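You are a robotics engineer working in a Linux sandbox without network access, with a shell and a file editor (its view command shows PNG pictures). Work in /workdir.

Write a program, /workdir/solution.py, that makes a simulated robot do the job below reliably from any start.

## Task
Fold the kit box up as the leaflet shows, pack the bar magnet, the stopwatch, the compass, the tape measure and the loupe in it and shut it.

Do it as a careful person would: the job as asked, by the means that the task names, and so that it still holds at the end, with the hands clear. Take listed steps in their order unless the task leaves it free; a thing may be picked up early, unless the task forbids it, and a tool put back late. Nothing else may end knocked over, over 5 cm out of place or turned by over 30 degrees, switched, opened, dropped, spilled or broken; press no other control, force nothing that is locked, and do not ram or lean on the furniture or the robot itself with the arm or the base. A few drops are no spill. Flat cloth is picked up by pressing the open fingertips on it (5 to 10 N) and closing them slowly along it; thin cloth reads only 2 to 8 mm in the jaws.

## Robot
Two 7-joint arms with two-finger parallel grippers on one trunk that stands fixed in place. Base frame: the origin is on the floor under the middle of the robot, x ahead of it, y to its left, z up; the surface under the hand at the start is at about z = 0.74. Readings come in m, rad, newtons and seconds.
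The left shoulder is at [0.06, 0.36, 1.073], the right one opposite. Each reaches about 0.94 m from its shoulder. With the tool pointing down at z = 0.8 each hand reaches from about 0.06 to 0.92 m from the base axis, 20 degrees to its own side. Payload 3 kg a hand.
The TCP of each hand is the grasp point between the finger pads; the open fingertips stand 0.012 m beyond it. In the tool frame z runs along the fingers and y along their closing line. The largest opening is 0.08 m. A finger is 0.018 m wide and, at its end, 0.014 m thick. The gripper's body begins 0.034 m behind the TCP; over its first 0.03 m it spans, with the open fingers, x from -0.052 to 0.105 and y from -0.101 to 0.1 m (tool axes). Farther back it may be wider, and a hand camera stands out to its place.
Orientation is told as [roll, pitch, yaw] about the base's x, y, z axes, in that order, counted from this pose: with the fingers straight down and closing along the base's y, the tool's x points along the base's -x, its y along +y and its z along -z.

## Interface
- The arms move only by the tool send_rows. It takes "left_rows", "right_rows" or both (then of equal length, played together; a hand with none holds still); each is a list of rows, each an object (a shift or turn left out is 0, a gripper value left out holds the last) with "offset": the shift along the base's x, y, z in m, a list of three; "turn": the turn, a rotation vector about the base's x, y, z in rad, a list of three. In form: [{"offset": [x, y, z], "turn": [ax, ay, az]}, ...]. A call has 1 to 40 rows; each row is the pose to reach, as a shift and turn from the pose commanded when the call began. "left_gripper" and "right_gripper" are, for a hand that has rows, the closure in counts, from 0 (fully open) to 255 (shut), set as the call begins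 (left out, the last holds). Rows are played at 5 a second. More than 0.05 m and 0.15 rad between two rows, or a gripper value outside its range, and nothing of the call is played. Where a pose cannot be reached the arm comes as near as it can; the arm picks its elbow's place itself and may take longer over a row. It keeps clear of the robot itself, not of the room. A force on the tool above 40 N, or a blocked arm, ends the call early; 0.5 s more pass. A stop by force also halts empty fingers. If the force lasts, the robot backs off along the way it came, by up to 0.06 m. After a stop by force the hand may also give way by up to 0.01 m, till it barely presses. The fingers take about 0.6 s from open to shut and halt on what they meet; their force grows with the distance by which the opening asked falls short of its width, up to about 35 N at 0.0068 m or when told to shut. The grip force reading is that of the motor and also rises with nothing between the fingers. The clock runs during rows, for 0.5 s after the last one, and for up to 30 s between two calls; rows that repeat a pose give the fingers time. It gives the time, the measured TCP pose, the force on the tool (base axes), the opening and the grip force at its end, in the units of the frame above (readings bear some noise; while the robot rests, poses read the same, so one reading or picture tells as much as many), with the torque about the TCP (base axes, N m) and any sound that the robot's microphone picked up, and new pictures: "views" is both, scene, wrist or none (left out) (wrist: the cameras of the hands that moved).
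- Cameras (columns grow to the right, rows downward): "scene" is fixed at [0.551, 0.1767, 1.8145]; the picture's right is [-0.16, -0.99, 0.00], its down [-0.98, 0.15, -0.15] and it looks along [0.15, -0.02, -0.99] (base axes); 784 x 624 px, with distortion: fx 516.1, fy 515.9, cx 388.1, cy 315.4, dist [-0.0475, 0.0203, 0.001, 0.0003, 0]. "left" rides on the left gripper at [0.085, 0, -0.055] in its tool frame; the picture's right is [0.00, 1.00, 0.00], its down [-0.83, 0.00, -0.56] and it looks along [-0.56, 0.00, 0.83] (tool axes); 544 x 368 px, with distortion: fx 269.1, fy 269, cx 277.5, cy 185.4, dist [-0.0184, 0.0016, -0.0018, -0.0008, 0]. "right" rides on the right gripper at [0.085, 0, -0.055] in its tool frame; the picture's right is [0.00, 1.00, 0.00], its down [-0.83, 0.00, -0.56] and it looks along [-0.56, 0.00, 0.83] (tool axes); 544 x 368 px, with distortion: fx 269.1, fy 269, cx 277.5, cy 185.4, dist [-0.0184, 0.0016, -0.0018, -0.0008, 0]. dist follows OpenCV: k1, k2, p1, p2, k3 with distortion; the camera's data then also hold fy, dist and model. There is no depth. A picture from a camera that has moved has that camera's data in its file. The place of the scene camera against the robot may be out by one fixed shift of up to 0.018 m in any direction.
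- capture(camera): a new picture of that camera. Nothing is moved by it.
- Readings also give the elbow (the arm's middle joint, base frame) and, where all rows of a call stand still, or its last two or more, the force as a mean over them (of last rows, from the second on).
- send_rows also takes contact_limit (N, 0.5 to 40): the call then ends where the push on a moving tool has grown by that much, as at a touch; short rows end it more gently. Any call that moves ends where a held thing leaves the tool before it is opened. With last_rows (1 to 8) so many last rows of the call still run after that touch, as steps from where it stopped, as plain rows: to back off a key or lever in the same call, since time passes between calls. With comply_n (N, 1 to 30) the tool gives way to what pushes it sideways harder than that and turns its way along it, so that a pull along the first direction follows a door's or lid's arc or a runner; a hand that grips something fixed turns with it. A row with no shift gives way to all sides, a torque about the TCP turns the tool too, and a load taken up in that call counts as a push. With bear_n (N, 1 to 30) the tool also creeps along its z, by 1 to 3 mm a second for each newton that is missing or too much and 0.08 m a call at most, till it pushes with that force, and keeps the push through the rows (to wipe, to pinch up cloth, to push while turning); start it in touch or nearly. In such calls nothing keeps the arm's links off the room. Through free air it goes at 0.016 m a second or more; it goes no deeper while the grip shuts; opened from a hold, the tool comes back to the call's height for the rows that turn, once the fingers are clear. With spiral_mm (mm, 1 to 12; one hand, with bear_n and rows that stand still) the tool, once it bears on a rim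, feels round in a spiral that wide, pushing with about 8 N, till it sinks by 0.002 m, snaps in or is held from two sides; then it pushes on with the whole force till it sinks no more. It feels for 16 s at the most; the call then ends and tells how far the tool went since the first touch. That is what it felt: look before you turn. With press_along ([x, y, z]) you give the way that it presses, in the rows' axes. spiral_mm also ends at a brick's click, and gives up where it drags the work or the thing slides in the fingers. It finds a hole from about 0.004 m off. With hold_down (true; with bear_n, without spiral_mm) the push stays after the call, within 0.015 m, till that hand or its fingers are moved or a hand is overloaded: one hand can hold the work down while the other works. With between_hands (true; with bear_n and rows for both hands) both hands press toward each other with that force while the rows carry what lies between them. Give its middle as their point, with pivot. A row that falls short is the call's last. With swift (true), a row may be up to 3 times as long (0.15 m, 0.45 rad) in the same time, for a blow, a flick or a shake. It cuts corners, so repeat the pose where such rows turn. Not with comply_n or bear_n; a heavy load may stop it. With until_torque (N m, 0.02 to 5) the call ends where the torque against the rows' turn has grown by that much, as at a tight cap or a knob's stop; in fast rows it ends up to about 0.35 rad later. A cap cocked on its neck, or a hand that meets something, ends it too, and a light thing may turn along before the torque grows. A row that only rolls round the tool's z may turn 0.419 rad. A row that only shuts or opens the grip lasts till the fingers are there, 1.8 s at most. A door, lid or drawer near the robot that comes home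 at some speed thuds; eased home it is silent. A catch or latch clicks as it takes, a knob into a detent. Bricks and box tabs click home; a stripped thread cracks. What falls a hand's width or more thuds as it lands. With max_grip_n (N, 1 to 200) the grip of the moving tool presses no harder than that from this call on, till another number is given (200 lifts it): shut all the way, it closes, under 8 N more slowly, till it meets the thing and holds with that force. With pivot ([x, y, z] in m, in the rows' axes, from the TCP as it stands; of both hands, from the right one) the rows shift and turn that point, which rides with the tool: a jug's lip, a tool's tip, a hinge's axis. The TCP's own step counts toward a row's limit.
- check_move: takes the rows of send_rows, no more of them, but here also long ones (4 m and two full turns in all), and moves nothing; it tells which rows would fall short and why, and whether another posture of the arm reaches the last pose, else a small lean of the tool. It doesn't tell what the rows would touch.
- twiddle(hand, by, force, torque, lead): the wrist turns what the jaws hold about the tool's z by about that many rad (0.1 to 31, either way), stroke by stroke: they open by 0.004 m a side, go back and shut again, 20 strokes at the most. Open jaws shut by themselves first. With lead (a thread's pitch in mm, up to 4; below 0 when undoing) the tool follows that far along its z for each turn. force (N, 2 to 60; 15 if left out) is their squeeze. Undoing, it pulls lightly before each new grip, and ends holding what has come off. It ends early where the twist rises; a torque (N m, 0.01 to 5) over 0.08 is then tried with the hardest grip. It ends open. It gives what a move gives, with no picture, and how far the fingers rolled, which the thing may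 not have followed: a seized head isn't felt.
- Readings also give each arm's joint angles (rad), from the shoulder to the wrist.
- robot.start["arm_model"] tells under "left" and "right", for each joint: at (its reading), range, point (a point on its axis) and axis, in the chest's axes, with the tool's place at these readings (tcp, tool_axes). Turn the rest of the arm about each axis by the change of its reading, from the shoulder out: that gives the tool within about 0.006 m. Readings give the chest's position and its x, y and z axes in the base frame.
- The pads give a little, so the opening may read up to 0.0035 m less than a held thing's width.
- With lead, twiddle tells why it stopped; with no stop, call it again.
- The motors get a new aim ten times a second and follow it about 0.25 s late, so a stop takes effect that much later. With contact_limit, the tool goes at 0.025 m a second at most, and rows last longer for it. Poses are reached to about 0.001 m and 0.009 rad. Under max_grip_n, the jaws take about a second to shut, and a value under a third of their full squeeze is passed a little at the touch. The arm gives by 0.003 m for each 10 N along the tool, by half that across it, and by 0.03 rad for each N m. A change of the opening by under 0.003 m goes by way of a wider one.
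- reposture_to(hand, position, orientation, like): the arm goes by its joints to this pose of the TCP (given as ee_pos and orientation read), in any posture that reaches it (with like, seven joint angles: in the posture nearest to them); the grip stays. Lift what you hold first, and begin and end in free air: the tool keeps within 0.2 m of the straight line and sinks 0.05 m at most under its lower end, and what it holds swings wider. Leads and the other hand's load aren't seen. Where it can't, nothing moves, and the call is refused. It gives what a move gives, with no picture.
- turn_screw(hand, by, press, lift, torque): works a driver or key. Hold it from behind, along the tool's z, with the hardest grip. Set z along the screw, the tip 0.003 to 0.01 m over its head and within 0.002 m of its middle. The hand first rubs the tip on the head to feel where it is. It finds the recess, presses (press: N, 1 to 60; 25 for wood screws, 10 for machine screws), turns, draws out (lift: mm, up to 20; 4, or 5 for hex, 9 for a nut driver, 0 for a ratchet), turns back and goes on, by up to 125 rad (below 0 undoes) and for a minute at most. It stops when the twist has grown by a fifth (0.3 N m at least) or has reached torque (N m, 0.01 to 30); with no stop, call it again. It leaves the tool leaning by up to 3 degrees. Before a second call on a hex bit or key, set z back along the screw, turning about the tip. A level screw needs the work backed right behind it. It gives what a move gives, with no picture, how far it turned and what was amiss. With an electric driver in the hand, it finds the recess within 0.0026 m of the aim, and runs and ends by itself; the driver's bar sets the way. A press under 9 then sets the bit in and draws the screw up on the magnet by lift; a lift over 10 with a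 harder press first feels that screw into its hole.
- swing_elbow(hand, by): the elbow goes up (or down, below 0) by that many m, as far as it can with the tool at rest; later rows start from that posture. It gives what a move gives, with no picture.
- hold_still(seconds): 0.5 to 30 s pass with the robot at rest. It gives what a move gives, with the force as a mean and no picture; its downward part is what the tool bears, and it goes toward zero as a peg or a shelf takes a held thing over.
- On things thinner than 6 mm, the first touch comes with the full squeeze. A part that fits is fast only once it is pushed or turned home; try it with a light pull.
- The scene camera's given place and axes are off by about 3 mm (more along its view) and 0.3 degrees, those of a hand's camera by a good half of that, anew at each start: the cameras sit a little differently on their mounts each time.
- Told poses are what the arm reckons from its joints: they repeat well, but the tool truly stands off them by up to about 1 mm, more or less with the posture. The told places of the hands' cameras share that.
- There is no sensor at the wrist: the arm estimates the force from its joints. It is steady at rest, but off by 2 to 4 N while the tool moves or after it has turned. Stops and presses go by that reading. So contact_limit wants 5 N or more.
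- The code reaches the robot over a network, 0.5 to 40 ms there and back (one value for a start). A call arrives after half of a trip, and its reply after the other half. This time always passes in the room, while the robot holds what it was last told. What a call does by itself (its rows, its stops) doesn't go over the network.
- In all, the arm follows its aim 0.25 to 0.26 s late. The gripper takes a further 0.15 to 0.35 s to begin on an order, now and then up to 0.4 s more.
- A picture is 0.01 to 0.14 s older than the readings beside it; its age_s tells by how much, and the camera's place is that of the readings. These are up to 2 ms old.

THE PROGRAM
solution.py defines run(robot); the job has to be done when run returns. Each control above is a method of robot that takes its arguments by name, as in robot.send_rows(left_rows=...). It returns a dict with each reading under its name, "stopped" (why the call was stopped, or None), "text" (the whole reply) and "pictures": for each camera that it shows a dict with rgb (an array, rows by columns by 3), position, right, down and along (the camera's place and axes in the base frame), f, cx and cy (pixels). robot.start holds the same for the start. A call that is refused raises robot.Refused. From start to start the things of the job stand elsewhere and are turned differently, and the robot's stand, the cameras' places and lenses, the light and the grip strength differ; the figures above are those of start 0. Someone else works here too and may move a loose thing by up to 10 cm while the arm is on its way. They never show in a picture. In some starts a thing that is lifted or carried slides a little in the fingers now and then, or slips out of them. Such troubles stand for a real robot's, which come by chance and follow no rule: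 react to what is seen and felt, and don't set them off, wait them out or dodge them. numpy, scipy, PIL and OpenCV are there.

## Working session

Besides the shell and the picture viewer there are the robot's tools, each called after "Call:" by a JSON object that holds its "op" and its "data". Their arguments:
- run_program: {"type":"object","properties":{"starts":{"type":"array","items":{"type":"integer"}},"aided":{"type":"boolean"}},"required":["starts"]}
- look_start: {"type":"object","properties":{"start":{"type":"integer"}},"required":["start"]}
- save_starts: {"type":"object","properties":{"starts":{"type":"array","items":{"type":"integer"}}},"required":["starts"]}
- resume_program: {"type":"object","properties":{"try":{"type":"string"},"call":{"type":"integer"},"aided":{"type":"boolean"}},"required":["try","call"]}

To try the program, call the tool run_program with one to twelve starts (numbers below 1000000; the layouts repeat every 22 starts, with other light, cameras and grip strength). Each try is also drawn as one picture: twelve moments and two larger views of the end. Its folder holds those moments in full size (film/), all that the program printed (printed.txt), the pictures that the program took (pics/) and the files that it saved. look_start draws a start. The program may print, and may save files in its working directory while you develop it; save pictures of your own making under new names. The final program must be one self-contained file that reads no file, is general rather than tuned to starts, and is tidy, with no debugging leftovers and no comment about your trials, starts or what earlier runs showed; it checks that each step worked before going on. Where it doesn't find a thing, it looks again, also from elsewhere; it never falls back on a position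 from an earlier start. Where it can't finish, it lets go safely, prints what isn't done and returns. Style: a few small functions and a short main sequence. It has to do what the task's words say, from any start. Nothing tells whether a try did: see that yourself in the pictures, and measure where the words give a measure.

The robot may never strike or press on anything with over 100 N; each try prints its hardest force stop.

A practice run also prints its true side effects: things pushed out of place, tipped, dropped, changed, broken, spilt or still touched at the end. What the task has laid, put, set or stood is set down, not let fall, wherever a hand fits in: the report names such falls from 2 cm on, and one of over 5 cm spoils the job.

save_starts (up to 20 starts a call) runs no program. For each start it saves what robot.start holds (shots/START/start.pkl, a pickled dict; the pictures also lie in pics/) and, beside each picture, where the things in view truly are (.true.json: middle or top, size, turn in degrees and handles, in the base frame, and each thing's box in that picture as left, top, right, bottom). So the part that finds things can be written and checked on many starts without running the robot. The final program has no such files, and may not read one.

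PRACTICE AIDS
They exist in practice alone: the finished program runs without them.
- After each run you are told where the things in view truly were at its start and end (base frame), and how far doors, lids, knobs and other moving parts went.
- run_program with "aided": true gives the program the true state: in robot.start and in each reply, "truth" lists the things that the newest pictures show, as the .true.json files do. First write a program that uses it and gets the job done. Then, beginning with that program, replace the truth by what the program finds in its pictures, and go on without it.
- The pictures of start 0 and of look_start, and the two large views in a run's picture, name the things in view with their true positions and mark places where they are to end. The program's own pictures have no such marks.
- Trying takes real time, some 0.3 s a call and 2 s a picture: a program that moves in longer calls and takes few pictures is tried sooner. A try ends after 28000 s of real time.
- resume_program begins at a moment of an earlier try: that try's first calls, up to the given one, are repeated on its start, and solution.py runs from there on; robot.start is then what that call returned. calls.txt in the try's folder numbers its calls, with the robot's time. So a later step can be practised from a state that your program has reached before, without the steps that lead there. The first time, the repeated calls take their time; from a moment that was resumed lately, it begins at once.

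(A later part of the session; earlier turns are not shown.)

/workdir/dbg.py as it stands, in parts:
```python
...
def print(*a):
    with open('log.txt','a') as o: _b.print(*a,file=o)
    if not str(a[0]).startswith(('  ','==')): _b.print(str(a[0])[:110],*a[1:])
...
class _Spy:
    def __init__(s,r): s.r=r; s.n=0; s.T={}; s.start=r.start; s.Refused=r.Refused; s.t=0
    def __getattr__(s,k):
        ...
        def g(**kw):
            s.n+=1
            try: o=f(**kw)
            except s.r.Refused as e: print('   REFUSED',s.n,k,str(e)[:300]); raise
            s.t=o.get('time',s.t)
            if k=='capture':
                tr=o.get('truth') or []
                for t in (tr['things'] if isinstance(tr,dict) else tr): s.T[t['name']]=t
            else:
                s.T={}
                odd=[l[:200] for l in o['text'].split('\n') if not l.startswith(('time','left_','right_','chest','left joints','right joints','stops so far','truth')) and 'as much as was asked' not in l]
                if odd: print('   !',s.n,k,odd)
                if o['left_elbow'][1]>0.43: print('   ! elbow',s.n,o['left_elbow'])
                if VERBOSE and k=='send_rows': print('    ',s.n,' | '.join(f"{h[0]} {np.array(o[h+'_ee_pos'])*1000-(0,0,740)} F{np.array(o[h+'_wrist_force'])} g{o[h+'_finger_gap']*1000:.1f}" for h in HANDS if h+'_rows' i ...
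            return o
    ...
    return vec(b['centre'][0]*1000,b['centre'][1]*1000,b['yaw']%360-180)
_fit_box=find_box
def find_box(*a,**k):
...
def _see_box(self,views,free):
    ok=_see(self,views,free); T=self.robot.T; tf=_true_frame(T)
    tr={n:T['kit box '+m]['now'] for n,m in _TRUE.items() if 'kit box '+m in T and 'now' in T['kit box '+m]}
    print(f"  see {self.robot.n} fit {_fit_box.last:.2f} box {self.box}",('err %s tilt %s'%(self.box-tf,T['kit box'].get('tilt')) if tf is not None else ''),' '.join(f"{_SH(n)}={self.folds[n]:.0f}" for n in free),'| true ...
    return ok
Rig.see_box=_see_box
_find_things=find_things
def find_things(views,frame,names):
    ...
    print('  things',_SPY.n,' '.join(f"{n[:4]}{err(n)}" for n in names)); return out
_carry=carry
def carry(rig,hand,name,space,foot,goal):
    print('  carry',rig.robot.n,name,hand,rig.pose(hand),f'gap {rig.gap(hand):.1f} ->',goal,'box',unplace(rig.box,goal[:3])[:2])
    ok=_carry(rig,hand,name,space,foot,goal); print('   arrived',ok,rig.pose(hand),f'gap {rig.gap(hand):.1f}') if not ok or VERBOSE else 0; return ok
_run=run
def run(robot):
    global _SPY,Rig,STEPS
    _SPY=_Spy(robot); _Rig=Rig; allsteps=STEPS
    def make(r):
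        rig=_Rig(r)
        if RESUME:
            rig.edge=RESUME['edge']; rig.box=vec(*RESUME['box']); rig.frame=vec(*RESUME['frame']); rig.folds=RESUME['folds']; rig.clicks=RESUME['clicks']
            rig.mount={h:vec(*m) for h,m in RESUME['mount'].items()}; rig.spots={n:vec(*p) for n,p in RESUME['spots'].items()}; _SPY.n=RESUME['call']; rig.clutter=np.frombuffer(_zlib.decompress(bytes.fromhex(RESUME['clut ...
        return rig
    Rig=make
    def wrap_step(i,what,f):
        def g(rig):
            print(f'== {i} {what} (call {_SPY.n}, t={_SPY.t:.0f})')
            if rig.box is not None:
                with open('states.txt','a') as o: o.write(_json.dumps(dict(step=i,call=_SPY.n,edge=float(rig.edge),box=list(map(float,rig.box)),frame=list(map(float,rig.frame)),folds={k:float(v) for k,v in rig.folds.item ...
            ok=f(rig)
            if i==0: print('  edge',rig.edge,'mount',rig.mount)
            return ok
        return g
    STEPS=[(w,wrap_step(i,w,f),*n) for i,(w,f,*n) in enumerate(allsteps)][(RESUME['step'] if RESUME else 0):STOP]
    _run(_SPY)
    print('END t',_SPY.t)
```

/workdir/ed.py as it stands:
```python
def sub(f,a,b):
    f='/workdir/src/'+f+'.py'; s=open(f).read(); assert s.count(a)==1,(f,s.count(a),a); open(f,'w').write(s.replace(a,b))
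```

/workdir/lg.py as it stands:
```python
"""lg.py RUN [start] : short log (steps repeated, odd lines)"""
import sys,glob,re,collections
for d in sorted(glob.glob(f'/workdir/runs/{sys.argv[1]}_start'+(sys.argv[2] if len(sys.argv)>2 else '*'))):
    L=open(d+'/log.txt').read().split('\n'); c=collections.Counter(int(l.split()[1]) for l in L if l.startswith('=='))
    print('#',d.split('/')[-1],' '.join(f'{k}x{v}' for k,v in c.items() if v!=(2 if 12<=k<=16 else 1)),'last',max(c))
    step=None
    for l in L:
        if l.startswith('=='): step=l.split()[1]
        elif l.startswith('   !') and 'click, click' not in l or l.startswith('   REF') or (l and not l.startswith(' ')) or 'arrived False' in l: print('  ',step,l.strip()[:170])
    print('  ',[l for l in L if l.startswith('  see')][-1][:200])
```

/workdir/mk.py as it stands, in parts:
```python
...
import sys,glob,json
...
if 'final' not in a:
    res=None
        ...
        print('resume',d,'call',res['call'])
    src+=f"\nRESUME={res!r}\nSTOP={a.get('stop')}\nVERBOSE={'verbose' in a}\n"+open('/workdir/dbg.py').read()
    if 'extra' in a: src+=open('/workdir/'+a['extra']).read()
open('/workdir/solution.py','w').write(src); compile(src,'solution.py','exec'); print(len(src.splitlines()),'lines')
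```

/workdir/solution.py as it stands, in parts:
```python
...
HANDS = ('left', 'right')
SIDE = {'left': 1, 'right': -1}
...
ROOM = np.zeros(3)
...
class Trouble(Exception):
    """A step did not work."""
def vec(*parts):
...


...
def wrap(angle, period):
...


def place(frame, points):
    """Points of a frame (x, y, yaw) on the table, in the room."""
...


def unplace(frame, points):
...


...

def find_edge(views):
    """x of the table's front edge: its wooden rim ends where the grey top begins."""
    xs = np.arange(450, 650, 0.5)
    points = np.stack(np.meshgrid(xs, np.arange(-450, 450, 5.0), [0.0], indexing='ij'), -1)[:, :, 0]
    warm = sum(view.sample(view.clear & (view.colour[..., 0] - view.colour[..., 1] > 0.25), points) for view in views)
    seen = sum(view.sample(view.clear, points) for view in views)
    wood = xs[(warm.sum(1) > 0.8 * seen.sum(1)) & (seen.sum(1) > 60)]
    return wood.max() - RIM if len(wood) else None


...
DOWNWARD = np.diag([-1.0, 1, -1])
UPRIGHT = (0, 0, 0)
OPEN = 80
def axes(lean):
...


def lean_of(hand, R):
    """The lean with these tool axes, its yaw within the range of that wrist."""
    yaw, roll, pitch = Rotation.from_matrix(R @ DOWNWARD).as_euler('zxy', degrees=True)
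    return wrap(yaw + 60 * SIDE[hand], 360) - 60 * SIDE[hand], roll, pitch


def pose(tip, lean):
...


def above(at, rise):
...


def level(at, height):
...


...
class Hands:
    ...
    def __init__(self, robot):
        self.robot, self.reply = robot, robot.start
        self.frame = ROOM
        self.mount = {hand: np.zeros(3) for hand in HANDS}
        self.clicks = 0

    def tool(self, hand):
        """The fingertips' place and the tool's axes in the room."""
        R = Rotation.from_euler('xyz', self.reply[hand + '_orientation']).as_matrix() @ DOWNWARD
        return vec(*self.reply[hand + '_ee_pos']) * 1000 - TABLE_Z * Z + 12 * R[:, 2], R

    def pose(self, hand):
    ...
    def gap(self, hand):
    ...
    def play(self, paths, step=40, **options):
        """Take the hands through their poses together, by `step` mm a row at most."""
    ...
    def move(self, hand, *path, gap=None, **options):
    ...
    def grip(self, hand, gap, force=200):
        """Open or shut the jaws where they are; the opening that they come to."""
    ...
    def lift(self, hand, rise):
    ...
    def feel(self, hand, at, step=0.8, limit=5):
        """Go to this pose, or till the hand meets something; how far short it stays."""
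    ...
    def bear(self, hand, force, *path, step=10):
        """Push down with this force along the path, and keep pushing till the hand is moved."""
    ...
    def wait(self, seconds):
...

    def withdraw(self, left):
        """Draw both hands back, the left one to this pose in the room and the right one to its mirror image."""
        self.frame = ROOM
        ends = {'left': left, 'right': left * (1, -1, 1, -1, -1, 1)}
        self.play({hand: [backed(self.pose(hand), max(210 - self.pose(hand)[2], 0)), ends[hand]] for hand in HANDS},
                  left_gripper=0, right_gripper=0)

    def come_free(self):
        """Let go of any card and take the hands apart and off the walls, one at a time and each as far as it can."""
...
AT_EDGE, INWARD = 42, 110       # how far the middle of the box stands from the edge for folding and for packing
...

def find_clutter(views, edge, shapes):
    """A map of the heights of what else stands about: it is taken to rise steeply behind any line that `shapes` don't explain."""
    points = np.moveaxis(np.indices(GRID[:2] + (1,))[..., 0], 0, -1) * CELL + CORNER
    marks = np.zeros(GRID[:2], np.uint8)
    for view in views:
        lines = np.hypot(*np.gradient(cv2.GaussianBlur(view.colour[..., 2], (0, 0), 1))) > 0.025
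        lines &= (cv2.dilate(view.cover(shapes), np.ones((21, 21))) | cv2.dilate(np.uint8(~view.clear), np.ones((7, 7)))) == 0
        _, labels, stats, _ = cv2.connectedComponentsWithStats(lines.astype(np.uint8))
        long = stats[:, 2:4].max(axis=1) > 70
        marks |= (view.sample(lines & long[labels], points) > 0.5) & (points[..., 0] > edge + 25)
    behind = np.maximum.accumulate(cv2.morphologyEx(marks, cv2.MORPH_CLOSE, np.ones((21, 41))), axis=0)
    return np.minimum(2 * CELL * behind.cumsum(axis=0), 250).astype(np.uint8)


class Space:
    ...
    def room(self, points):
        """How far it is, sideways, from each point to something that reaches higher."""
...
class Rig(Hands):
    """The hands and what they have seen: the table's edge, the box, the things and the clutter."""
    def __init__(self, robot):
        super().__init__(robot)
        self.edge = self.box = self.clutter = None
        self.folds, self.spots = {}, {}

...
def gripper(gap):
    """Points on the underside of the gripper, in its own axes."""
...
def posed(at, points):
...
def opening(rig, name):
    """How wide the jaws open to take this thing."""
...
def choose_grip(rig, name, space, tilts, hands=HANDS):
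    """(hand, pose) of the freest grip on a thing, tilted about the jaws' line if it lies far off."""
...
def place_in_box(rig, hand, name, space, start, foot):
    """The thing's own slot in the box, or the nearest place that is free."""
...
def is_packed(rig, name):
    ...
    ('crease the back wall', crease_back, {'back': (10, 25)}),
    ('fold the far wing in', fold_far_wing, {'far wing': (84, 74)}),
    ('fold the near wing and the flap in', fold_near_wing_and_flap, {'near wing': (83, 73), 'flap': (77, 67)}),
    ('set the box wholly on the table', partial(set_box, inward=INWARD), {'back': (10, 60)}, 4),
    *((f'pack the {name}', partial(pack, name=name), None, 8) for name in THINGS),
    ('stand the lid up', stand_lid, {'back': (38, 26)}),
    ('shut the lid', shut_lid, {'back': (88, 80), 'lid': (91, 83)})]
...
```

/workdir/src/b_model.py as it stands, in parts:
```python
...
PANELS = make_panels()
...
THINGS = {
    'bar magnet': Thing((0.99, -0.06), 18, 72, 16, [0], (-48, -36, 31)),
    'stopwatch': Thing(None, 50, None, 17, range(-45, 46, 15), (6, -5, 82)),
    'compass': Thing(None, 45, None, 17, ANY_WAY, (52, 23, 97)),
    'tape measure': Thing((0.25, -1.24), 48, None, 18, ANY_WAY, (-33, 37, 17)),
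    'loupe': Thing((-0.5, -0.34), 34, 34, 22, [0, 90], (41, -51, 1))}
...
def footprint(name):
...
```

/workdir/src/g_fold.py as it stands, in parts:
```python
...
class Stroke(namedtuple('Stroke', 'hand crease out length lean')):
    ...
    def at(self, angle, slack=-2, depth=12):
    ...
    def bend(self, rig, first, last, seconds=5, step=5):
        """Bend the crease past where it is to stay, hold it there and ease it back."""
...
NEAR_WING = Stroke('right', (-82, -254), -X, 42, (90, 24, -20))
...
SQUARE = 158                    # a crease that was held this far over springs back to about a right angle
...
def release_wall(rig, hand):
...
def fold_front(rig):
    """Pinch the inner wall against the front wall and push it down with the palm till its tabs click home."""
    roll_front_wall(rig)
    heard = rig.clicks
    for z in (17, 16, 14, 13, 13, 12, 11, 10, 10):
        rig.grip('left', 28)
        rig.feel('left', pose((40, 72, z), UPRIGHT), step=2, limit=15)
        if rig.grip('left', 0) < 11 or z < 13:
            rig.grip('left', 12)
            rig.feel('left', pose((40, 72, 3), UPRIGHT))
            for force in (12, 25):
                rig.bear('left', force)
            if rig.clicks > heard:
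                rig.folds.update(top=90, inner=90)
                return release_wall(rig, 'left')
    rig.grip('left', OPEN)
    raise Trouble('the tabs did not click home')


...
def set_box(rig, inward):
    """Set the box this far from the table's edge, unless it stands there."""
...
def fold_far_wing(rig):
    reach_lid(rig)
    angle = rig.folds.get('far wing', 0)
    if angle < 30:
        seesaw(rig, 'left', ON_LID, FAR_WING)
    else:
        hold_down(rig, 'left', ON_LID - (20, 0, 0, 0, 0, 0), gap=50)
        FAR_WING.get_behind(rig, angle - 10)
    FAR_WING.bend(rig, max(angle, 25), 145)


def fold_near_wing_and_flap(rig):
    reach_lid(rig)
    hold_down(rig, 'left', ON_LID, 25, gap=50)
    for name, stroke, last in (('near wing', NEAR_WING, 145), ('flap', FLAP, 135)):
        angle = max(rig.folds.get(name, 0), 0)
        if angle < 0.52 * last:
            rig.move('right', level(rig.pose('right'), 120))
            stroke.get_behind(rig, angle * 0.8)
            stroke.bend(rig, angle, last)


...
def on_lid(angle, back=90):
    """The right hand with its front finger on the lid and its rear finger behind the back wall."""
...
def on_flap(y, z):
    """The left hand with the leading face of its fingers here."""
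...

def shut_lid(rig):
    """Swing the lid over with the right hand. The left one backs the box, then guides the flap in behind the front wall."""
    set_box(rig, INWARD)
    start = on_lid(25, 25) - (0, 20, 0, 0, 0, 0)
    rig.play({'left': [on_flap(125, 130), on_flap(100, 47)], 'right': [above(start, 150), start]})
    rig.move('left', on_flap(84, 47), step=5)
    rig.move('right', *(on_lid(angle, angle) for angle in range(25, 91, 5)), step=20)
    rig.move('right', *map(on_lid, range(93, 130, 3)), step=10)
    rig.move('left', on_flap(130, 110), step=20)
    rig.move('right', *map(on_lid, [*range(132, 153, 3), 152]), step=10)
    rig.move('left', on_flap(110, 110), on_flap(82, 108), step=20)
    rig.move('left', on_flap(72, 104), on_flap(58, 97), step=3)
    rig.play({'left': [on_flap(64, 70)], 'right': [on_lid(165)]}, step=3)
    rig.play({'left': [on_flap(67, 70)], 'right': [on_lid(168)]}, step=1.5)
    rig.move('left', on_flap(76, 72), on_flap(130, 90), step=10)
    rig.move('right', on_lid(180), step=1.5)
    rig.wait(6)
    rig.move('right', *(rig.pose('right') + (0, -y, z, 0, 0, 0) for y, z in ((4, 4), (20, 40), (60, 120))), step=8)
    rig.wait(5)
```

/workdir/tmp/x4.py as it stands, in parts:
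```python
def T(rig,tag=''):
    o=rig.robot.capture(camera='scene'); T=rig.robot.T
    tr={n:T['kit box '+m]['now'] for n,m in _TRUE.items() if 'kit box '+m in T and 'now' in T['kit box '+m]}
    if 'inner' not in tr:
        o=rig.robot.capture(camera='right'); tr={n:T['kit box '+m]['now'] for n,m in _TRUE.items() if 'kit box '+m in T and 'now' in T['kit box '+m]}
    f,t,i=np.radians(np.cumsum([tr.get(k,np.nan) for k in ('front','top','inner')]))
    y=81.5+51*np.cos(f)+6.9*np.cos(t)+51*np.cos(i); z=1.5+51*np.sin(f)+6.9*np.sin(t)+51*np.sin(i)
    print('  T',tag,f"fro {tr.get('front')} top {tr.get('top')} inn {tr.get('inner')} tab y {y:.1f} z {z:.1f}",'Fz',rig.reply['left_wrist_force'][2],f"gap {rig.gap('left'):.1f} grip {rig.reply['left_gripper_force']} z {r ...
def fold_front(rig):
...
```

```bash
cd /workdir && python3 - <<'EOF'
import sys; sys.path.insert(0,'/workdir')
from ed import sub
s=open('/workdir/src/b_model.py').read().rstrip()+'''


def lid_room(frame, points):
    """How far points in the box keep from where the lid's wings and flap come down."""
    x, y, _ = unplace(frame, points).T
    return min(80.5 - np.abs(x).max(), 68.5 - y.max())


'''
open('/workdir/src/b_model.py','w').write(s)
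s=open('/workdir/src/c_see.py').read().lstrip(); open('/workdir/src/c_see.py','w').write(s)
sub('d_move',"""def lean_of(hand, R):
    \"\"\"The lean with these tool axes, its yaw within the range of that wrist.\"\"\"
    yaw, roll, pitch = Rotation.from_matrix(R @ DOWNWARD).as_euler('zxy', degrees=True)
    return wrap(yaw + 60 * SIDE[hand], 360) - 60 * SIDE[hand], roll, pitch
""","""def wrist_yaw(hand, yaw):
    \"\"\"The same yaw, within the range of that wrist.\"\"\"
    return wrap(yaw + 60 * SIDE[hand], 360) - 60 * SIDE[hand]


def lean_of(hand, R):
    yaw, roll, pitch = Rotation.from_matrix(R @ DOWNWARD).as_euler('zxy', degrees=True)
    return wrist_yaw(hand, yaw), roll, pitch
""")
sub('d_move',"""                  left_gripper=0, right_gripper=0)
""","""                  left_gripper=0, right_gripper=0)
        self.tuck_elbow()
""")
sub('d_move',"""    def withdraw(self, left):""","""    def tuck_elbow(self):
        \"\"\"Keep the left elbow from straying toward the wall.\"\"\"
        if self.reply['left_elbow'][1] > 0.36:
            with suppress(self.robot.Refused):
                self.reply = self.robot.swing_elbow(hand='left', by=0.1)

    def withdraw(self, left):""")
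sub('d_move',"""        self.frame = ROOM
        for hand in HANDS:
            if self.gap""","""        self.frame = ROOM
        self.tuck_elbow()
        for hand in HANDS:
            if self.gap""")
sub('e_plan',"self.folds, self.spots = {}, {}","self.folds, self.spots, self.fell = {}, {}, {}")
s=open('/workdir/src/g_fold.py').read()
a=s.index("    for z in (17, 16, 14"); b=s.index("    rig.grip('left', OPEN)\n    raise Trouble('the tabs")
s=s[:a]+"""    for z, squeeze in zip((17, 15, 13, 13, 12, 11, 10, 10), (10, 10, 10, 6, 10, 4, 14, 8)):
        rig.grip('left', 28)
        rig.feel('left', pose((40, 72, z), UPRIGHT), step=2, limit=15)
        if rig.grip('left', 0) < 11:
            rig.wait(3)
            rig.grip('left', 0, squeeze)
            for force in (12, 20, 28):
                rig.bear('left', force)
        if rig.clicks > heard:
            rig.grip('left', 14)
            rig.bear('left', 25)
            rig.folds.update(top=90, inner=90)
            return release_wall(rig, 'left')
"""+s[b:]
a=s.index("def shut_lid"); 
s=s[:a]+'''def swing_lid(rig):
    """Swing the lid over with the right hand till its wings are in the box, which the left hand backs."""
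    start = on_lid(25, 25) - (0, 20, 0, 0, 0, 0)
    rig.play({'left': [on_flap(125, 130), on_flap(100, 47)], 'right': [above(start, 150), start]})
    rig.move('left', on_flap(84, 47), step=5)
    rig.move('right', *(on_lid(angle, angle) for angle in range(25, 91, 5)), step=20)
    rig.move('right', *map(on_lid, range(93, 130, 3)), step=10)
    rig.move('left', on_flap(130, 110), step=20)
    for angle in (136, 142, 148, 152):
        if rig.feel('right', on_lid(angle), step=3, limit=15) > 5:
            raise Trouble("the lid's wings do not go in")


def shut_lid(rig):
    """Guide the flap in behind the front wall with the left hand, and press the lid flush."""
    set_box(rig, INWARD)
    swing_lid(rig)
    rig.move('left', on_flap(110, 110), on_flap(82, 108), step=20)
    rig.move('left', on_flap(72, 104), on_flap(58, 97), step=3)
    rig.play({'left': [on_flap(64, 70)], 'right': [on_lid(165)]}, step=3)
    rig.play({'left': [on_flap(67, 70)], 'right': [on_lid(168)]}, step=1.5)
    rig.move('left', on_flap(76, 72), on_flap(130, 90), step=10)
    if rig.feel('right', on_lid(180), step=1.5, limit=15) > 6:
        raise Trouble("the lid's flap does not go in")
    rig.wait(5)
    rig.move('right', *(rig.pose('right') + (0, -y, z, 0, 0, 0) for y, z in ((4, 4), (20, 40), (90, 120))), step=15)
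    flush = pose((0, 70, 54), (-90, 0, 0))
    rig.move('left', above(flush, 50), above(flush, 25))
    rig.feel('left', above(flush, -4), step=1.5, limit=8)
    rig.wait(5)
    proud = rig.pose('left')[2] - flush[2]
    rig.lift('left', 50)
    rig.wait(3)
    if proud > 5:
        raise Trouble('the lid does not go home')


'''
open('/workdir/src/g_fold.py','w').write(s)
sub('g_fold',"FAR_WING.bend(rig, max(angle, 25), 145)","FAR_WING.bend(rig, max(angle, 25), SQUARE)")
sub('g_fold',"('near wing', NEAR_WING, 145)","('near wing', NEAR_WING, SQUARE)")
sub('h_run',"""    *((f'pack the {name}', partial(pack, name=name), None, 8) for name in THINGS),
""","""    ('pack the five things', pack, None, 24),
""")
sub('h_run',"{'far wing': (84, 74)}","{'far wing': (89, 79)}")
sub('h_run',"{'near wing': (83, 73),","{'near wing': (89, 76),")
s=open('/workdir/dbg.py').read()
a=s.index("_carry=carry"); b=s.index("_run=run")
s=s[:a]+'''_carry=carry
def carry(rig,hand,shape,space,goal):
    print('  carry',rig.robot.n,hand,rig.pose(hand),f'gap {rig.gap(hand):.1f} ->',goal,'box',unplace(rig.box,goal[:3])[:2])
    ok=_carry(rig,hand,shape,space,goal); print('   arrived',ok,rig.pose(hand),f'gap {rig.gap(hand):.1f}') if not ok else 0; return ok
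'''+s[b:]
s=s.replace("""fit {_fit_box.last:.2f} box""","""elb {self.reply['left_elbow'][1]:.2f} fit {_fit_box.last:.2f} box""")
s=s.replace("""                if odd: print""","""                s.emax=max(getattr(s,'emax',0),o['left_elbow'][1])
                if k=='swing_elbow': print('   swing',s.n,o['left_elbow'])
                if odd: print""")
s=s.replace("""print(f'== {i} {what} (call {_SPY.n}, t={_SPY.t:.0f})')""","""print(f'== {i} {what} (call {_SPY.n}, t={_SPY.t:.0f}) emax {getattr(_SPY,"emax",0):.3f}'); _SPY.emax=0""")
s=s.replace("print('END t',_SPY.t)","print('END t',_SPY.t,getattr(_SPY,'emax',0))")
open('/workdir/dbg.py','w').write(s)
s=open('/workdir/lg.py').read()
s=s.replace("if v!=(2 if 12<=k<=16 else 1)","if v!={12:6,11:2,2:2}.get(k,1)").replace("'click, click' not in l","'click, click' not in l and not (step=='7' and 'held thing' in l)")
open('/workdir/lg.py','w').write(s)
EOF
python3 mk.py verbose; python3 -m pyflakes solution.py 2>&1 | head; cat > tmp/t9.py <<'EOF'
import sys,time; sys.path.insert(0,'/workdir')
import glob
src=''.join(open(f).read() for f in sorted(glob.glob('/workdir/src/*.py'))); exec(src)
class R: start={}
rig=Rig(R); rig.edge=520; rig.box=vec(630,40,0.3); rig.clutter=0
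rig.folds={n:90 for n in PANELS if n not in ('floor','back','lid')}
rig.spots={'bar magnet':vec(753,303,-3),'stopwatch':vec(800,-349,50),'compass':vec(657,316,0),'tape measure':vec(818,328,0),'loupe':vec(760,-249,20)}
for name in THINGS:
    t=time.process_time(); space=rig.space(name); hand,at=choose_grip(rig,name,space,[0])
    foot=(place((*at[:2],rig.spots[name][2]),footprint(name))-at[:3])@axes(at[3:])
    t1=time.process_time(); goal=place_in_box(rig,hand,name,space,at,foot); t2=time.process_time()
    shape=np.r_[gripper(THINGS[name].width),foot]; way=np.linspace(at,goal,20)
    free=[next((z for z in range(15,160,5) if space.room(posed(level(a,z),shape)).min()>14),160) for a in way]
    print(name,hand,at.round(),unplace(rig.box,goal[:3]).round(),goal[3].round(),round(lid_room(rig.box,posed(goal,foot)),1),round(t1-t,2),round(t2-t1,2),maximum_filter1d(free,5)+12)
    rig.spots[name]=vec(*goal[:2],rig.spots[name][2]+goal[3]-at[3])
for name in THINGS:
    space=rig.space(name); hand,at=choose_grip(rig,name,space,[0]); print(name,hand,at.round(),space.room(posed(at,gripper(opening(rig,name)))).min(),is_packed(rig,name))
EOF
python3 tmp/t9.py
```

```text
1254 lines
python3.13: No module named pyflakes
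bar magnet left [753. 303.   5. -93.   0.   0.] [-48. -36.  12.] -59.0 6.2 0.21 1.13 [27 27 27 27 27 27 27 72 72 72 72 72 72 72 72 72 72 72 72 72]
stopwatch right [ 800. -349.    5.  -40.    0.    0.] [ 6. -5. 12.] -8.0 40.3 0.17 1.14 [27 42 42 42 62 62 62 62 62 62 62 67 72 72 72 72 72 72 72 72]
compass left [657. 316.   5. -45.   0.   0.] [52. 23. 12.] 7.0 6.2 0.19 1.2 [27 27 27 27 27 27 27 27 27 67 72 72 72 72 72 72 72 72 72 72]
tape measure left [818. 328.   5. -45.   0.   0.] [-33.  37.  12.] -73.0 7.5 0.15 1.24 [27 27 27 27 27 27 27 27 27 27 27 72 72 72 72 72 72 72 72 72]
loupe right [ 760. -249.    5.   20.    0.    0.] [ 41. -51.  12.] 91.0 22.2 0.14 1.21 [62 62 62 62 62 62 62 62 62 62 62 62 72 72 72 72 72 72 72 72]
bar magnet left [582.   4.  12. -59.   0.   0.] 6.0 True
stopwatch left [636.  35.  12.  -8.   0.   0.] 10.0 True
compass left [682.  63.  12.  22.   0.   0.] 6.0 True
tape measure left [597.  77.  12. -73.   0.   0.] 6.0 True
loupe right [671. -11.  12.  91.   0.   0.] 6.0 True
```

Call:
{"op": "run_program", "data": {"starts": [117,118,119,120], "aided": true}}

```text
start 117: the program crashed; ended at 0 s after 0 calls; force stops 0; side effects: none; picture: runs/046_start117/film.png
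truly, at the start (base frame, m): kit box middle [0.697, 0.08, 0.741], turned -178.0 degrees; bar magnet middle [0.74, 0.335, 0.748], turned -73.0 degrees; kit box inside top [0.697, 0.078, 0.743], turned -178.0 degrees; stopwatch middle [0.851, -0.272, 0.748], turned -109.0 degrees; compass middle [0.573, 0.317, 0.748], turned -77.0 degrees; tape measure middle [0.83, 0.262, 0.749], turned -102.0 degrees; loupe middle [0.819, -0.369, 0.751], turned -72.0 degrees; kit box lid flap middle [0.708, -0.227, 0.741], turned to 0.0 degrees (shut 90.0, open 0.0); kit box inner wall middle [0.691, 0.244, 0.741], turned to -0.0 degrees (shut 90.0, open 0.0); kit box wall top middle [0.692, 0.216, 0.741], turned to -0.0 degrees (shut 90.0, open 0.0); kit box right lid wing middle [0.603, -0.136, 0.741], turned to 0.0 degrees (shut 90.0, open 0.0); kit box lid middle [0.704, -0.129, 0.741], turned to 0.0 degrees (shut 90.0, open 0.0); kit box right front ear middle [0.581, 0.183, 0.741], turned to -0.0 degrees (shut 90.0, open 0.0); kit box front wall middle [0.693, 0.187, 0.741], turned to -0.0 degrees (shut 90.0, open 0.0); kit box left lid wing middle [0.806, -0.129, 0.741], turned to 0.0 degrees (shut 90.0, open 0.0); kit box left front ear middle [0.805, 0.191, 0.741], turned to -0.0 degrees (shut 90.0, open 0.0)
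truly, at the end (base frame, m): kit box middle [0.697, 0.08, 0.741], turned -178.0 degrees; bar magnet middle [0.74, 0.335, 0.748], turned -73.0 degrees; kit box inside top [0.697, 0.078, 0.743], turned -178.0 degrees; stopwatch middle [0.851, -0.272, 0.748], turned -109.0 degrees; compass middle [0.573, 0.317, 0.748], turned -77.0 degrees; tape measure middle [0.83, 0.262, 0.749], turned -102.0 degrees; loupe middle [0.819, -0.369, 0.751], turned -72.0 degrees; kit box lid flap middle [0.708, -0.227, 0.741], turned to 0.0 degrees (shut 90.0, open 0.0); kit box inner wall middle [0.691, 0.244, 0.741], turned to -0.0 degrees (shut 90.0, open 0.0); kit box wall top middle [0.692, 0.216, 0.741], turned to -0.0 degrees (shut 90.0, open 0.0); kit box right lid wing middle [0.603, -0.136, 0.741], turned to 0.0 degrees (shut 90.0, open 0.0); kit box lid middle [0.704, -0.129, 0.741], turned to 0.0 degrees (shut 90.0, open 0.0); kit box right front ear middle [0.581, 0.183, 0.741], turned to -0.0 degrees (shut 90.0, open 0.0); kit box front wall middle [0.693, 0.187, 0.741], turned to -0.0 degrees (shut 90.0, open 0.0); kit box left lid wing middle [0.806, -0.129, 0.741], turned to 0.0 degrees (shut 90.0, open 0.0); kit box left front ear middle [0.805, 0.191, 0.741], turned to -0.0 degrees (shut 90.0, open 0.0)
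truly, parts that move: kit box lid flap turns from 90 (shut) to 0 (open) degrees: 0 at the start, 0 to 0 on the way, 0 at the end; kit box inner wall turns from 90 (shut) to 0 (open) degrees: -0 at the start, -0 to -0 on the way, -0 at the end; kit box wall top turns from 90 (shut) to 0 (open) degrees: -0 at the start, -0 to -0 on the way, -0 at the end; kit box right lid wing turns from 90 (shut) to 0 (open) degrees: 0 at the start, 0 to 0 on the way, 0 at the end; kit box lid turns from 90 (shut) to 0 (open) degrees: 0 at the start, 0 to 0 on the way, 0 at the end; kit box right front ear turns from 90 (shut) to 0 (open) degrees: -0 at the start, -0 to -0 on the way, -0 at the end; kit box front wall turns from 90 (shut) to 0 (open) degrees: -0 at the start, -0 to -0 on the way, -0 at the end; kit box left lid wing turns from 90 (shut) to 0 (open) degrees: 0 at the start, 0 to 0 on the way, 0 at the end
Traceback (most recent call last):
  File "solution.py", line 1253, in run
    _run(_SPY)
    ~~~~^^^^^^
  File "solution.py", line 1159, in run
    insist(rig, *step)
    ~~~~~~^^^^^^^^^^^^
  File "solution.py", line 1123, in insist
    again = work(rig)
  File "solution.py", line 1245, in g
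    print(f'== {i} {what} (call {_SPY.n}, t={_SPY.t:.0f}) emax {getattr(_SPY,"emax",0):.3f}'); _SPY.emax=0
                                                               ^^^^^^^^^^^^^^^^^^^^^^^^^^^^
TypeError: unsupported format string passed to function.__format__

start 118: the program crashed; ended at 0 s after 0 calls; force stops 0; side effects: none; picture: runs/046_start118/film.png
truly, at the start (base frame, m): kit box middle [0.693, 0.056, 0.741], turned 179.0 degrees; bar magnet middle [0.762, 0.382, 0.748], turned -75.0 degrees; kit box inside top [0.692, 0.054, 0.743], turned 179.0 degrees; stopwatch middle [0.824, -0.341, 0.748], turned -112.0 degrees; compass middle [0.67, 0.29, 0.748], turned -102.0 degrees; tape measure middle [0.838, 0.339, 0.749], turned -60.0 degrees; loupe middle [0.606, -0.323, 0.751], turned -55.0 degrees; kit box right lid wing middle [0.587, -0.155, 0.741], turned to 0.0 degrees (shut 90.0, open 0.0); kit box right front ear middle [0.583, 0.166, 0.741], turned to -0.0 degrees (shut 90.0, open 0.0); kit box right back ear middle [0.578, -0.049, 0.741], turned to 0.0 degrees (shut 90.0, open 0.0); kit box inner wall middle [0.696, 0.22, 0.741], turned to -0.0 degrees (shut 90.0, open 0.0); kit box wall top middle [0.695, 0.192, 0.741], turned to -0.0 degrees (shut 90.0, open 0.0); kit box lid middle [0.688, -0.153, 0.741], turned to 0.0 degrees (shut 90.0, open 0.0); kit box front wall middle [0.695, 0.163, 0.741], turned to -0.0 degrees (shut 90.0, open 0.0); kit box lid flap middle [0.686, -0.251, 0.741], turned to 0.0 degrees (shut 90.0, open 0.0); kit box back wall middle [0.69, -0.051, 0.741], turned to -0.0 degrees (shut 90.0, open 0.0)
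truly, at the end (base frame, m): kit box middle [0.693, 0.056, 0.741], turned 179.0 degrees; bar magnet middle [0.762, 0.382, 0.748], turned -75.0 degrees; kit box inside top [0.692, 0.054, 0.743], turned 179.0 degrees; stopwatch middle [0.824, -0.341, 0.748], turned -112.0 degrees; compass middle [0.67, 0.29, 0.748], turned -102.0 degrees; tape measure middle [0.838, 0.339, 0.749], turned -60.0 degrees; loupe middle [0.606, -0.323, 0.751], turned -55.0 degrees; kit box right lid wing middle [0.587, -0.155, 0.741], turned to 0.0 degrees (shut 90.0, open 0.0); kit box right front ear middle [0.583, 0.166, 0.741], turned to -0.0 degrees (shut 90.0, open 0.0); kit box right back ear middle [0.578, -0.049, 0.741], turned to 0.0 degrees (shut 90.0, open 0.0); kit box inner wall middle [0.696, 0.22, 0.741], turned to -0.0 degrees (shut 90.0, open 0.0); kit box wall top middle [0.695, 0.192, 0.741], turned to -0.0 degrees (shut 90.0, open 0.0); kit box lid middle [0.688, -0.153, 0.741], turned to 0.0 degrees (shut 90.0, open 0.0); kit box front wall middle [0.695, 0.163, 0.741], turned to -0.0 degrees (shut 90.0, open 0.0); kit box lid flap middle [0.686, -0.251, 0.741], turned to 0.0 degrees (shut 90.0, open 0.0); kit box back wall middle [0.69, -0.051, 0.741], turned to -0.0 degrees (shut 90.0, open 0.0)
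truly, parts that move: kit box right lid wing turns from 90 (shut) to 0 (open) degrees: 0 at the start, 0 to 0 on the way, 0 at the end; kit box right front ear turns from 90 (shut) to 0 (open) degrees: -0 at the start, -0 to -0 on the way, -0 at the end; kit box right back ear turns from 90 (shut) to 0 (open) degrees: 0 at the start, 0 to 0 on the way, 0 at the end; kit box inner wall turns from 90 (shut) to 0 (open) degrees: -0 at the start, -0 to -0 on the way, -0 at the end; kit box wall top turns from 90 (shut) to 0 (open) degrees: -0 at the start, -0 to -0 on the way, -0 at the end; kit box lid turns from 90 (shut) to 0 (open) degrees: 0 at the start, 0 to 0 on the way, 0 at the end; kit box front wall turns from 90 (shut) to 0 (open) degrees: -0 at the start, -0 to -0 on the way, -0 at the end; kit box lid flap turns from 90 (shut) to 0 (open) degrees: 0 at the start, 0 to 0 on the way, 0 at the end
Traceback (most recent call last):
  File "solution.py", line 1253, in run
    _run(_SPY)
    ~~~~^^^^^^
  File "solution.py", line 1159, in run
    insist(rig, *step)
    ~~~~~~^^^^^^^^^^^^
  File "solution.py", line 1123, in insist
    again = work(rig)
  File "solution.py", line 1245, in g
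    print(f'== {i} {what} (call {_SPY.n}, t={_SPY.t:.0f}) emax {getattr(_SPY,"emax",0):.3f}'); _SPY.emax=0
                                                               ^^^^^^^^^^^^^^^^^^^^^^^^^^^^
TypeError: unsupported format string passed to function.__format__

start 119: the program crashed; ended at 0 s after 0 calls; force stops 0; side effects: none; picture: runs/046_start119/film.png
truly, at the start (base frame, m): kit box middle [0.699, 0.079, 0.741], turned 179.0 degrees; bar magnet middle [0.763, 0.375, 0.748], turned -99.0 degrees; kit box inside top [0.699, 0.078, 0.743], turned 179.0 degrees; stopwatch middle [0.776, -0.359, 0.748], turned -105.0 degrees; compass middle [0.674, 0.325, 0.748], turned -105.0 degrees; tape measure middle [0.839, 0.357, 0.749], turned -98.0 degrees; loupe middle [0.601, -0.317, 0.751], turned -47.0 degrees; kit box right lid wing middle [0.595, -0.132, 0.741], turned to 0.0 degrees (shut 90.0, open 0.0); kit box right front ear middle [0.588, 0.188, 0.741], turned to -0.0 degrees (shut 90.0, open 0.0); kit box lid flap middle [0.696, -0.227, 0.741], turned to 0.0 degrees (shut 90.0, open 0.0); kit box lid middle [0.697, -0.13, 0.741], turned to 0.0 degrees (shut 90.0, open 0.0); kit box right back ear middle [0.586, -0.026, 0.741], turned to 0.0 degrees (shut 90.0, open 0.0); kit box inner wall middle [0.701, 0.244, 0.741], turned to -0.0 degrees (shut 90.0, open 0.0); kit box wall top middle [0.7, 0.215, 0.741], turned to -0.0 degrees (shut 90.0, open 0.0); kit box right side middle [0.587, 0.081, 0.741], turned to 0.0 degrees (shut 90.0, open 0.0); kit box front wall middle [0.7, 0.187, 0.741], turned to -0.0 degrees (shut 90.0, open 0.0)
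truly, at the end (base frame, m): kit box middle [0.699, 0.079, 0.741], turned 179.0 degrees; bar magnet middle [0.763, 0.375, 0.748], turned -99.0 degrees; kit box inside top [0.699, 0.078, 0.743], turned 179.0 degrees; stopwatch middle [0.776, -0.359, 0.748], turned -105.0 degrees; compass middle [0.674, 0.325, 0.748], turned -105.0 degrees; tape measure middle [0.839, 0.357, 0.749], turned -98.0 degrees; loupe middle [0.601, -0.317, 0.751], turned -47.0 degrees; kit box right lid wing middle [0.595, -0.132, 0.741], turned to 0.0 degrees (shut 90.0, open 0.0); kit box right front ear middle [0.588, 0.188, 0.741], turned to -0.0 degrees (shut 90.0, open 0.0); kit box lid flap middle [0.696, -0.227, 0.741], turned to 0.0 degrees (shut 90.0, open 0.0); kit box lid middle [0.697, -0.13, 0.741], turned to 0.0 degrees (shut 90.0, open 0.0); kit box right back ear middle [0.586, -0.026, 0.741], turned to 0.0 degrees (shut 90.0, open 0.0); kit box inner wall middle [0.701, 0.244, 0.741], turned to -0.0 degrees (shut 90.0, open 0.0); kit box wall top middle [0.7, 0.215, 0.741], turned to -0.0 degrees (shut 90.0, open 0.0); kit box right side middle [0.587, 0.081, 0.741], turned to 0.0 degrees (shut 90.0, open 0.0); kit box front wall middle [0.7, 0.187, 0.741], turned to -0.0 degrees (shut 90.0, open 0.0)
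truly, parts that move: kit box right lid wing turns from 90 (shut) to 0 (open) degrees: 0 at the start, 0 to 0 on the way, 0 at the end; kit box right front ear turns from 90 (shut) to 0 (open) degrees: -0 at the start, -0 to -0 on the way, -0 at the end; kit box lid flap turns from 90 (shut) to 0 (open) degrees: 0 at the start, 0 to 0 on the way, 0 at the end; kit box lid turns from 90 (shut) to 0 (open) degrees: 0 at the start, 0 to 0 on the way, 0 at the end; kit box right back ear turns from 90 (shut) to 0 (open) degrees: 0 at the start, 0 to 0 on the way, 0 at the end; kit box inner wall turns from 90 (shut) to 0 (open) degrees: -0 at the start, -0 to -0 on the way, -0 at the end; kit box wall top turns from 90 (shut) to 0 (open) degrees: -0 at the start, -0 to -0 on the way, -0 at the end; kit box right side turns from 90 (shut) to 0 (open) degrees: 0 at the start, 0 to 0 on the way, 0 at the end
Traceback (most recent call last):
  File "solution.py", line 1253, in run
    _run(_SPY)
    ~~~~^^^^^^
  File "solution.py", line 1159, in run
    insist(rig, *step)
    ~~~~~~^^^^^^^^^^^^
  File "solution.py", line 1123, in insist
    again = work(rig)
  File "solution.py", line 1245, in g
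    print(f'== {i} {what} (call {_SPY.n}, t={_SPY.t:.0f}) emax {getattr(_SPY,"emax",0):.3f}'); _SPY.emax=0
                                                               ^^^^^^^^^^^^^^^^^^^^^^^^^^^^
TypeError: unsupported format string passed to function.__format__

start 120: the program crashed; ended at 0 s after 0 calls; force stops 0; side effects: none; picture: runs/046_start120/film.png
truly, at the start (base frame, m): kit box middle [0.694, 0.067, 0.741], turned -177.0 degrees; bar magnet middle [0.724, 0.358, 0.748], turned -79.0 degrees; kit box inside top [0.694, 0.065, 0.743], turned -177.0 degrees; stopwatch middle [0.835, -0.349, 0.748], turned -106.0 degrees; compass middle [0.58, 0.293, 0.748], turned -55.0 degrees; tape measure middle [0.891, 0.333, 0.749], turned -111.0 degrees; loupe middle [0.649, -0.335, 0.751], turned -51.0 degrees; kit box lid flap middle [0.71, -0.239, 0.741], turned to 0.0 degrees (shut 90.0, open 0.0); kit box lid middle [0.705, -0.142, 0.741], turned to 0.0 degrees (shut 90.0, open 0.0); kit box right lid wing middle [0.603, -0.151, 0.741], turned to 0.0 degrees (shut 90.0, open 0.0); kit box left lid wing middle [0.806, -0.14, 0.741], turned to 0.0 degrees (shut 90.0, open 0.0); kit box back wall middle [0.699, -0.04, 0.741], turned to -0.0 degrees (shut 90.0, open 0.0); kit box right back ear middle [0.587, -0.046, 0.741], turned to 0.0 degrees (shut 90.0, open 0.0); kit box left back ear middle [0.811, -0.034, 0.741], turned to 0.0 degrees (shut 90.0, open 0.0); kit box right front ear middle [0.576, 0.168, 0.741], turned to -0.0 degrees (shut 90.0, open 0.0); kit box inner wall middle [0.685, 0.231, 0.741], turned to -0.0 degrees (shut 90.0, open 0.0)
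truly, at the end (base frame, m): kit box middle [0.694, 0.067, 0.741], turned -177.0 degrees; bar magnet middle [0.724, 0.358, 0.748], turned -79.0 degrees; kit box inside top [0.694, 0.065, 0.743], turned -177.0 degrees; stopwatch middle [0.835, -0.349, 0.748], turned -106.0 degrees; compass middle [0.58, 0.293, 0.748], turned -55.0 degrees; tape measure middle [0.891, 0.333, 0.749], turned -111.0 degrees; loupe middle [0.649, -0.335, 0.751], turned -51.0 degrees; kit box lid flap middle [0.71, -0.239, 0.741], turned to 0.0 degrees (shut 90.0, open 0.0); kit box lid middle [0.705, -0.142, 0.741], turned to 0.0 degrees (shut 90.0, open 0.0); kit box right lid wing middle [0.603, -0.151, 0.741], turned to 0.0 degrees (shut 90.0, open 0.0); kit box left lid wing middle [0.806, -0.14, 0.741], turned to 0.0 degrees (shut 90.0, open 0.0); kit box back wall middle [0.699, -0.04, 0.741], turned to -0.0 degrees (shut 90.0, open 0.0); kit box right back ear middle [0.587, -0.046, 0.741], turned to 0.0 degrees (shut 90.0, open 0.0); kit box left back ear middle [0.811, -0.034, 0.741], turned to 0.0 degrees (shut 90.0, open 0.0); kit box right front ear middle [0.576, 0.168, 0.741], turned to -0.0 degrees (shut 90.0, open 0.0); kit box inner wall middle [0.685, 0.231, 0.741], turned to -0.0 degrees (shut 90.0, open 0.0)
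truly, parts that move: kit box lid flap turns from 90 (shut) to 0 (open) degrees: 0 at the start, 0 to 0 on the way, 0 at the end; kit box lid turns from 90 (shut) to 0 (open) degrees: 0 at the start, 0 to 0 on the way, 0 at the end; kit box right lid wing turns from 90 (shut) to 0 (open) degrees: 0 at the start, 0 to 0 on the way, 0 at the end; kit box left lid wing turns from 90 (shut) to 0 (open) degrees: 0 at the start, 0 to 0 on the way, 0 at the end; kit box back wall turns from 90 (shut) to 0 (open) degrees: -0 at the start, -0 to -0 on the way, -0 at the end; kit box right back ear turns from 90 (shut) to 0 (open) degrees: 0 at the start, 0 to 0 on the way, 0 at the end; kit box left back ear turns from 90 (shut) to 0 (open) degrees: 0 at the start, 0 to 0 on the way, 0 at the end; kit box right front ear turns from 90 (shut) to 0 (open) degrees: -0 at the start, -0 to -0 on the way, -0 at the end
Traceback (most recent call last):
  File "solution.py", line 1253, in run
    _run(_SPY)
    ~~~~^^^^^^
  File "solution.py", line 1159, in run
    insist(rig, *step)
    ~~~~~~^^^^^^^^^^^^
  File "solution.py", line 1123, in insist
    again = work(rig)
  File "solution.py", line 1245, in g
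    print(f'== {i} {what} (call {_SPY.n}, t={_SPY.t:.0f}) emax {getattr(_SPY,"emax",0):.3f}'); _SPY.emax=0
                                                               ^^^^^^^^^^^^^^^^^^^^^^^^^^^^
TypeError: unsupported format string passed to function.__format__
```

```bash
cd /workdir; python3 lg.py 046 | cut -c1-200; grep -h -E 'swing' runs/046_*/log.txt | head; grep -h -o -E '^== [0-9]+ .*emax.*' runs/046_start117/log.txt | sed -E 's/== ([0-9]+).*emax/\1/' | tr '\n' ';'
```

```text
Traceback (most recent call last):
  File "/workdir/lg.py", line 4, in <module>
    L=open(d+'/log.txt').read().split('\n'); c=collections.Counter(int(l.split()[1]) for l in L if l.startswith('=='))
      ~~~~^^^^^^^^^^^^^^
FileNotFoundError: [Errno 2] No such file or directory: '/workdir/runs/046_start117/log.txt'
grep: runs/046_*/log.txt: No such file or directory
grep: runs/046_start117/log.txt: No such file or directory
```

```bash
cd /workdir && sed -i "s/s.Refused=r.Refused; s.t=0/s.Refused=r.Refused; s.t=0; s.emax=0/" dbg.py && cat > mock.py <<'EOF'
"""offline smoke test of solution.py with a kinematic fake robot: mock.py [fail-probability] [seed]"""
import sys,os,random,numpy as np
from scipy.spatial.transform import Rotation as Ro
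P=float(sys.argv[1]) if len(sys.argv)>1 else 0; random.seed(int(sys.argv[2]) if len(sys.argv)>2 else 0)
os.makedirs('/tmp/mock',exist_ok=True); os.chdir('/tmp/mock'); [os.remove(f) for f in os.listdir('.')]
G={}; exec(compile(open('/workdir/solution.py').read(),'solution.py','exec'),G)
W={'bar magnet':[740,200,-3],'stopwatch':[900,-349,50],'compass':[573,316,0],'tape measure':[918,328,0],'loupe':[660,-300,20]}
class R:
    class Refused(Exception): pass
    def __init__(s):
        s.p={'left':np.array([.54,.24,1.06]),'right':np.array([.64,-.24,1.01])}; s.r={h:Ro.identity() for h in s.p}; s.g={h:.08 for h in s.p}; s.held={}; s.t=0; s.n=0; s.start=s.out()
    def out(s,stop=None,text=''):
        o=dict(stopped=stop,text=text,time=s.t,pictures={'left':0,'right':0,'scene':0}); s.n+=1
        for h in s.p: o.update({h+'_ee_pos':list(s.p[h]),h+'_orientation':list(s.r[h].as_euler('xyz')),h+'_finger_gap':s.g[h],h+'_wrist_force':[0,0,0],h+'_gripper_force':0,h+'_elbow':[.2,.37*random.random()+.01,1.3]})
        return o
    def tip(s,h): return s.p[h]*1000+s.r[h].apply([0,0,-12])-[0,0,740]
    def send_rows(s,**k):
        stop=None; text=''
        for h in s.p:
            rows=k.get(h+'_rows')
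            if not rows: continue
            assert 1<=len(rows)<=40
            o=np.zeros(3); q=Ro.identity()
            for r in rows:
                o2=np.array(r['offset']); q2=Ro.from_rotvec(r.get('turn',[0,0,0]))
                assert np.linalg.norm(o2-o)<=.05 and (q2*q.inv()).magnitude()<=.15,(h,o2-o,(q2*q.inv()).magnitude())
                o,q=o2,q2
            s.p[h]=s.p[h]+o; s.r[h]=q*s.r[h]
            if h in s.held: W[s.held[h]][:2]=s.tip(h)[:2]
            if h+'_gripper' in k:
                c=k[h+'_gripper']; assert 0<=c<=255; s.g[h]=.08*(1-c/255); s.held.pop(h,0)
                if c==255:
                    s.g[h]=.009
                    for n,w in W.items():
                        if np.linalg.norm(s.tip(h)[:2]-w[:2])<8 and s.tip(h)[2]<20: s.g[h]=G['THINGS'][n].width/1000; s.held[h]=n
            if random.random()<P*3 and h in s.held: s.held.pop(h); s.g[h]=0; stop='the held thing left the tool'
        if k.get('bear_n')==28: text='heard: click, click'
        if random.random()<P: stop='force'
        s.t+=.5+len(rows or k.get('left_rows'))/5; return s.out(stop,text)
    def hold_still(s,seconds): assert .5<=seconds<=30; s.t+=seconds; return s.out()
    def capture(s,camera): return s.out()
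    def swing_elbow(s,hand,by): return s.out()
    def reposture_to(s,hand,position,orientation,like): s.p[hand]=np.array(position); s.r[hand]=Ro.identity(); return s.out()
G['View']=lambda *a:None
fb=lambda views,edge,folds,free=(),near=None:(np.array([700,60,8.]) if near is None else near,dict(folds),.99)
if '_fit_box' in G: G['_fit_box']=fb; G['_find_things']=lambda v,f,names:{n:np.array(W[n],float) for n in names}
else: G['find_box']=fb; G['find_things']=lambda v,f,names:{n:np.array(W[n],float) for n in names}
G['fit_box']=lambda views,edge,frame,folds,free=():(frame,folds,.99); G['find_edge']=lambda v:520.; G['find_clutter']=lambda *a:np.zeros(G['GRID'][:2],np.uint8)
r=R(); G['run'](r); print('mock done',r.n,round(r.t))
EOF
python3 mk.py verbose && python3 mock.py && python3 mock.py 0.01 1 | tail -5 && python3 mock.py 0.02 2 | tail -4
```

```text
1254 lines
The box is folded, packed and shut.
END t 839.0000000000011 0.3680054798692461
mock done 447 839
force
force
The box is folded, packed and shut.
END t 850.7000000000007 0.36223392912397656
mock done 458 851
the grip on the tape measure missed
The box is folded, packed and shut.
END t 955.8000000000012 0.376884447040104
mock done 539 956
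```

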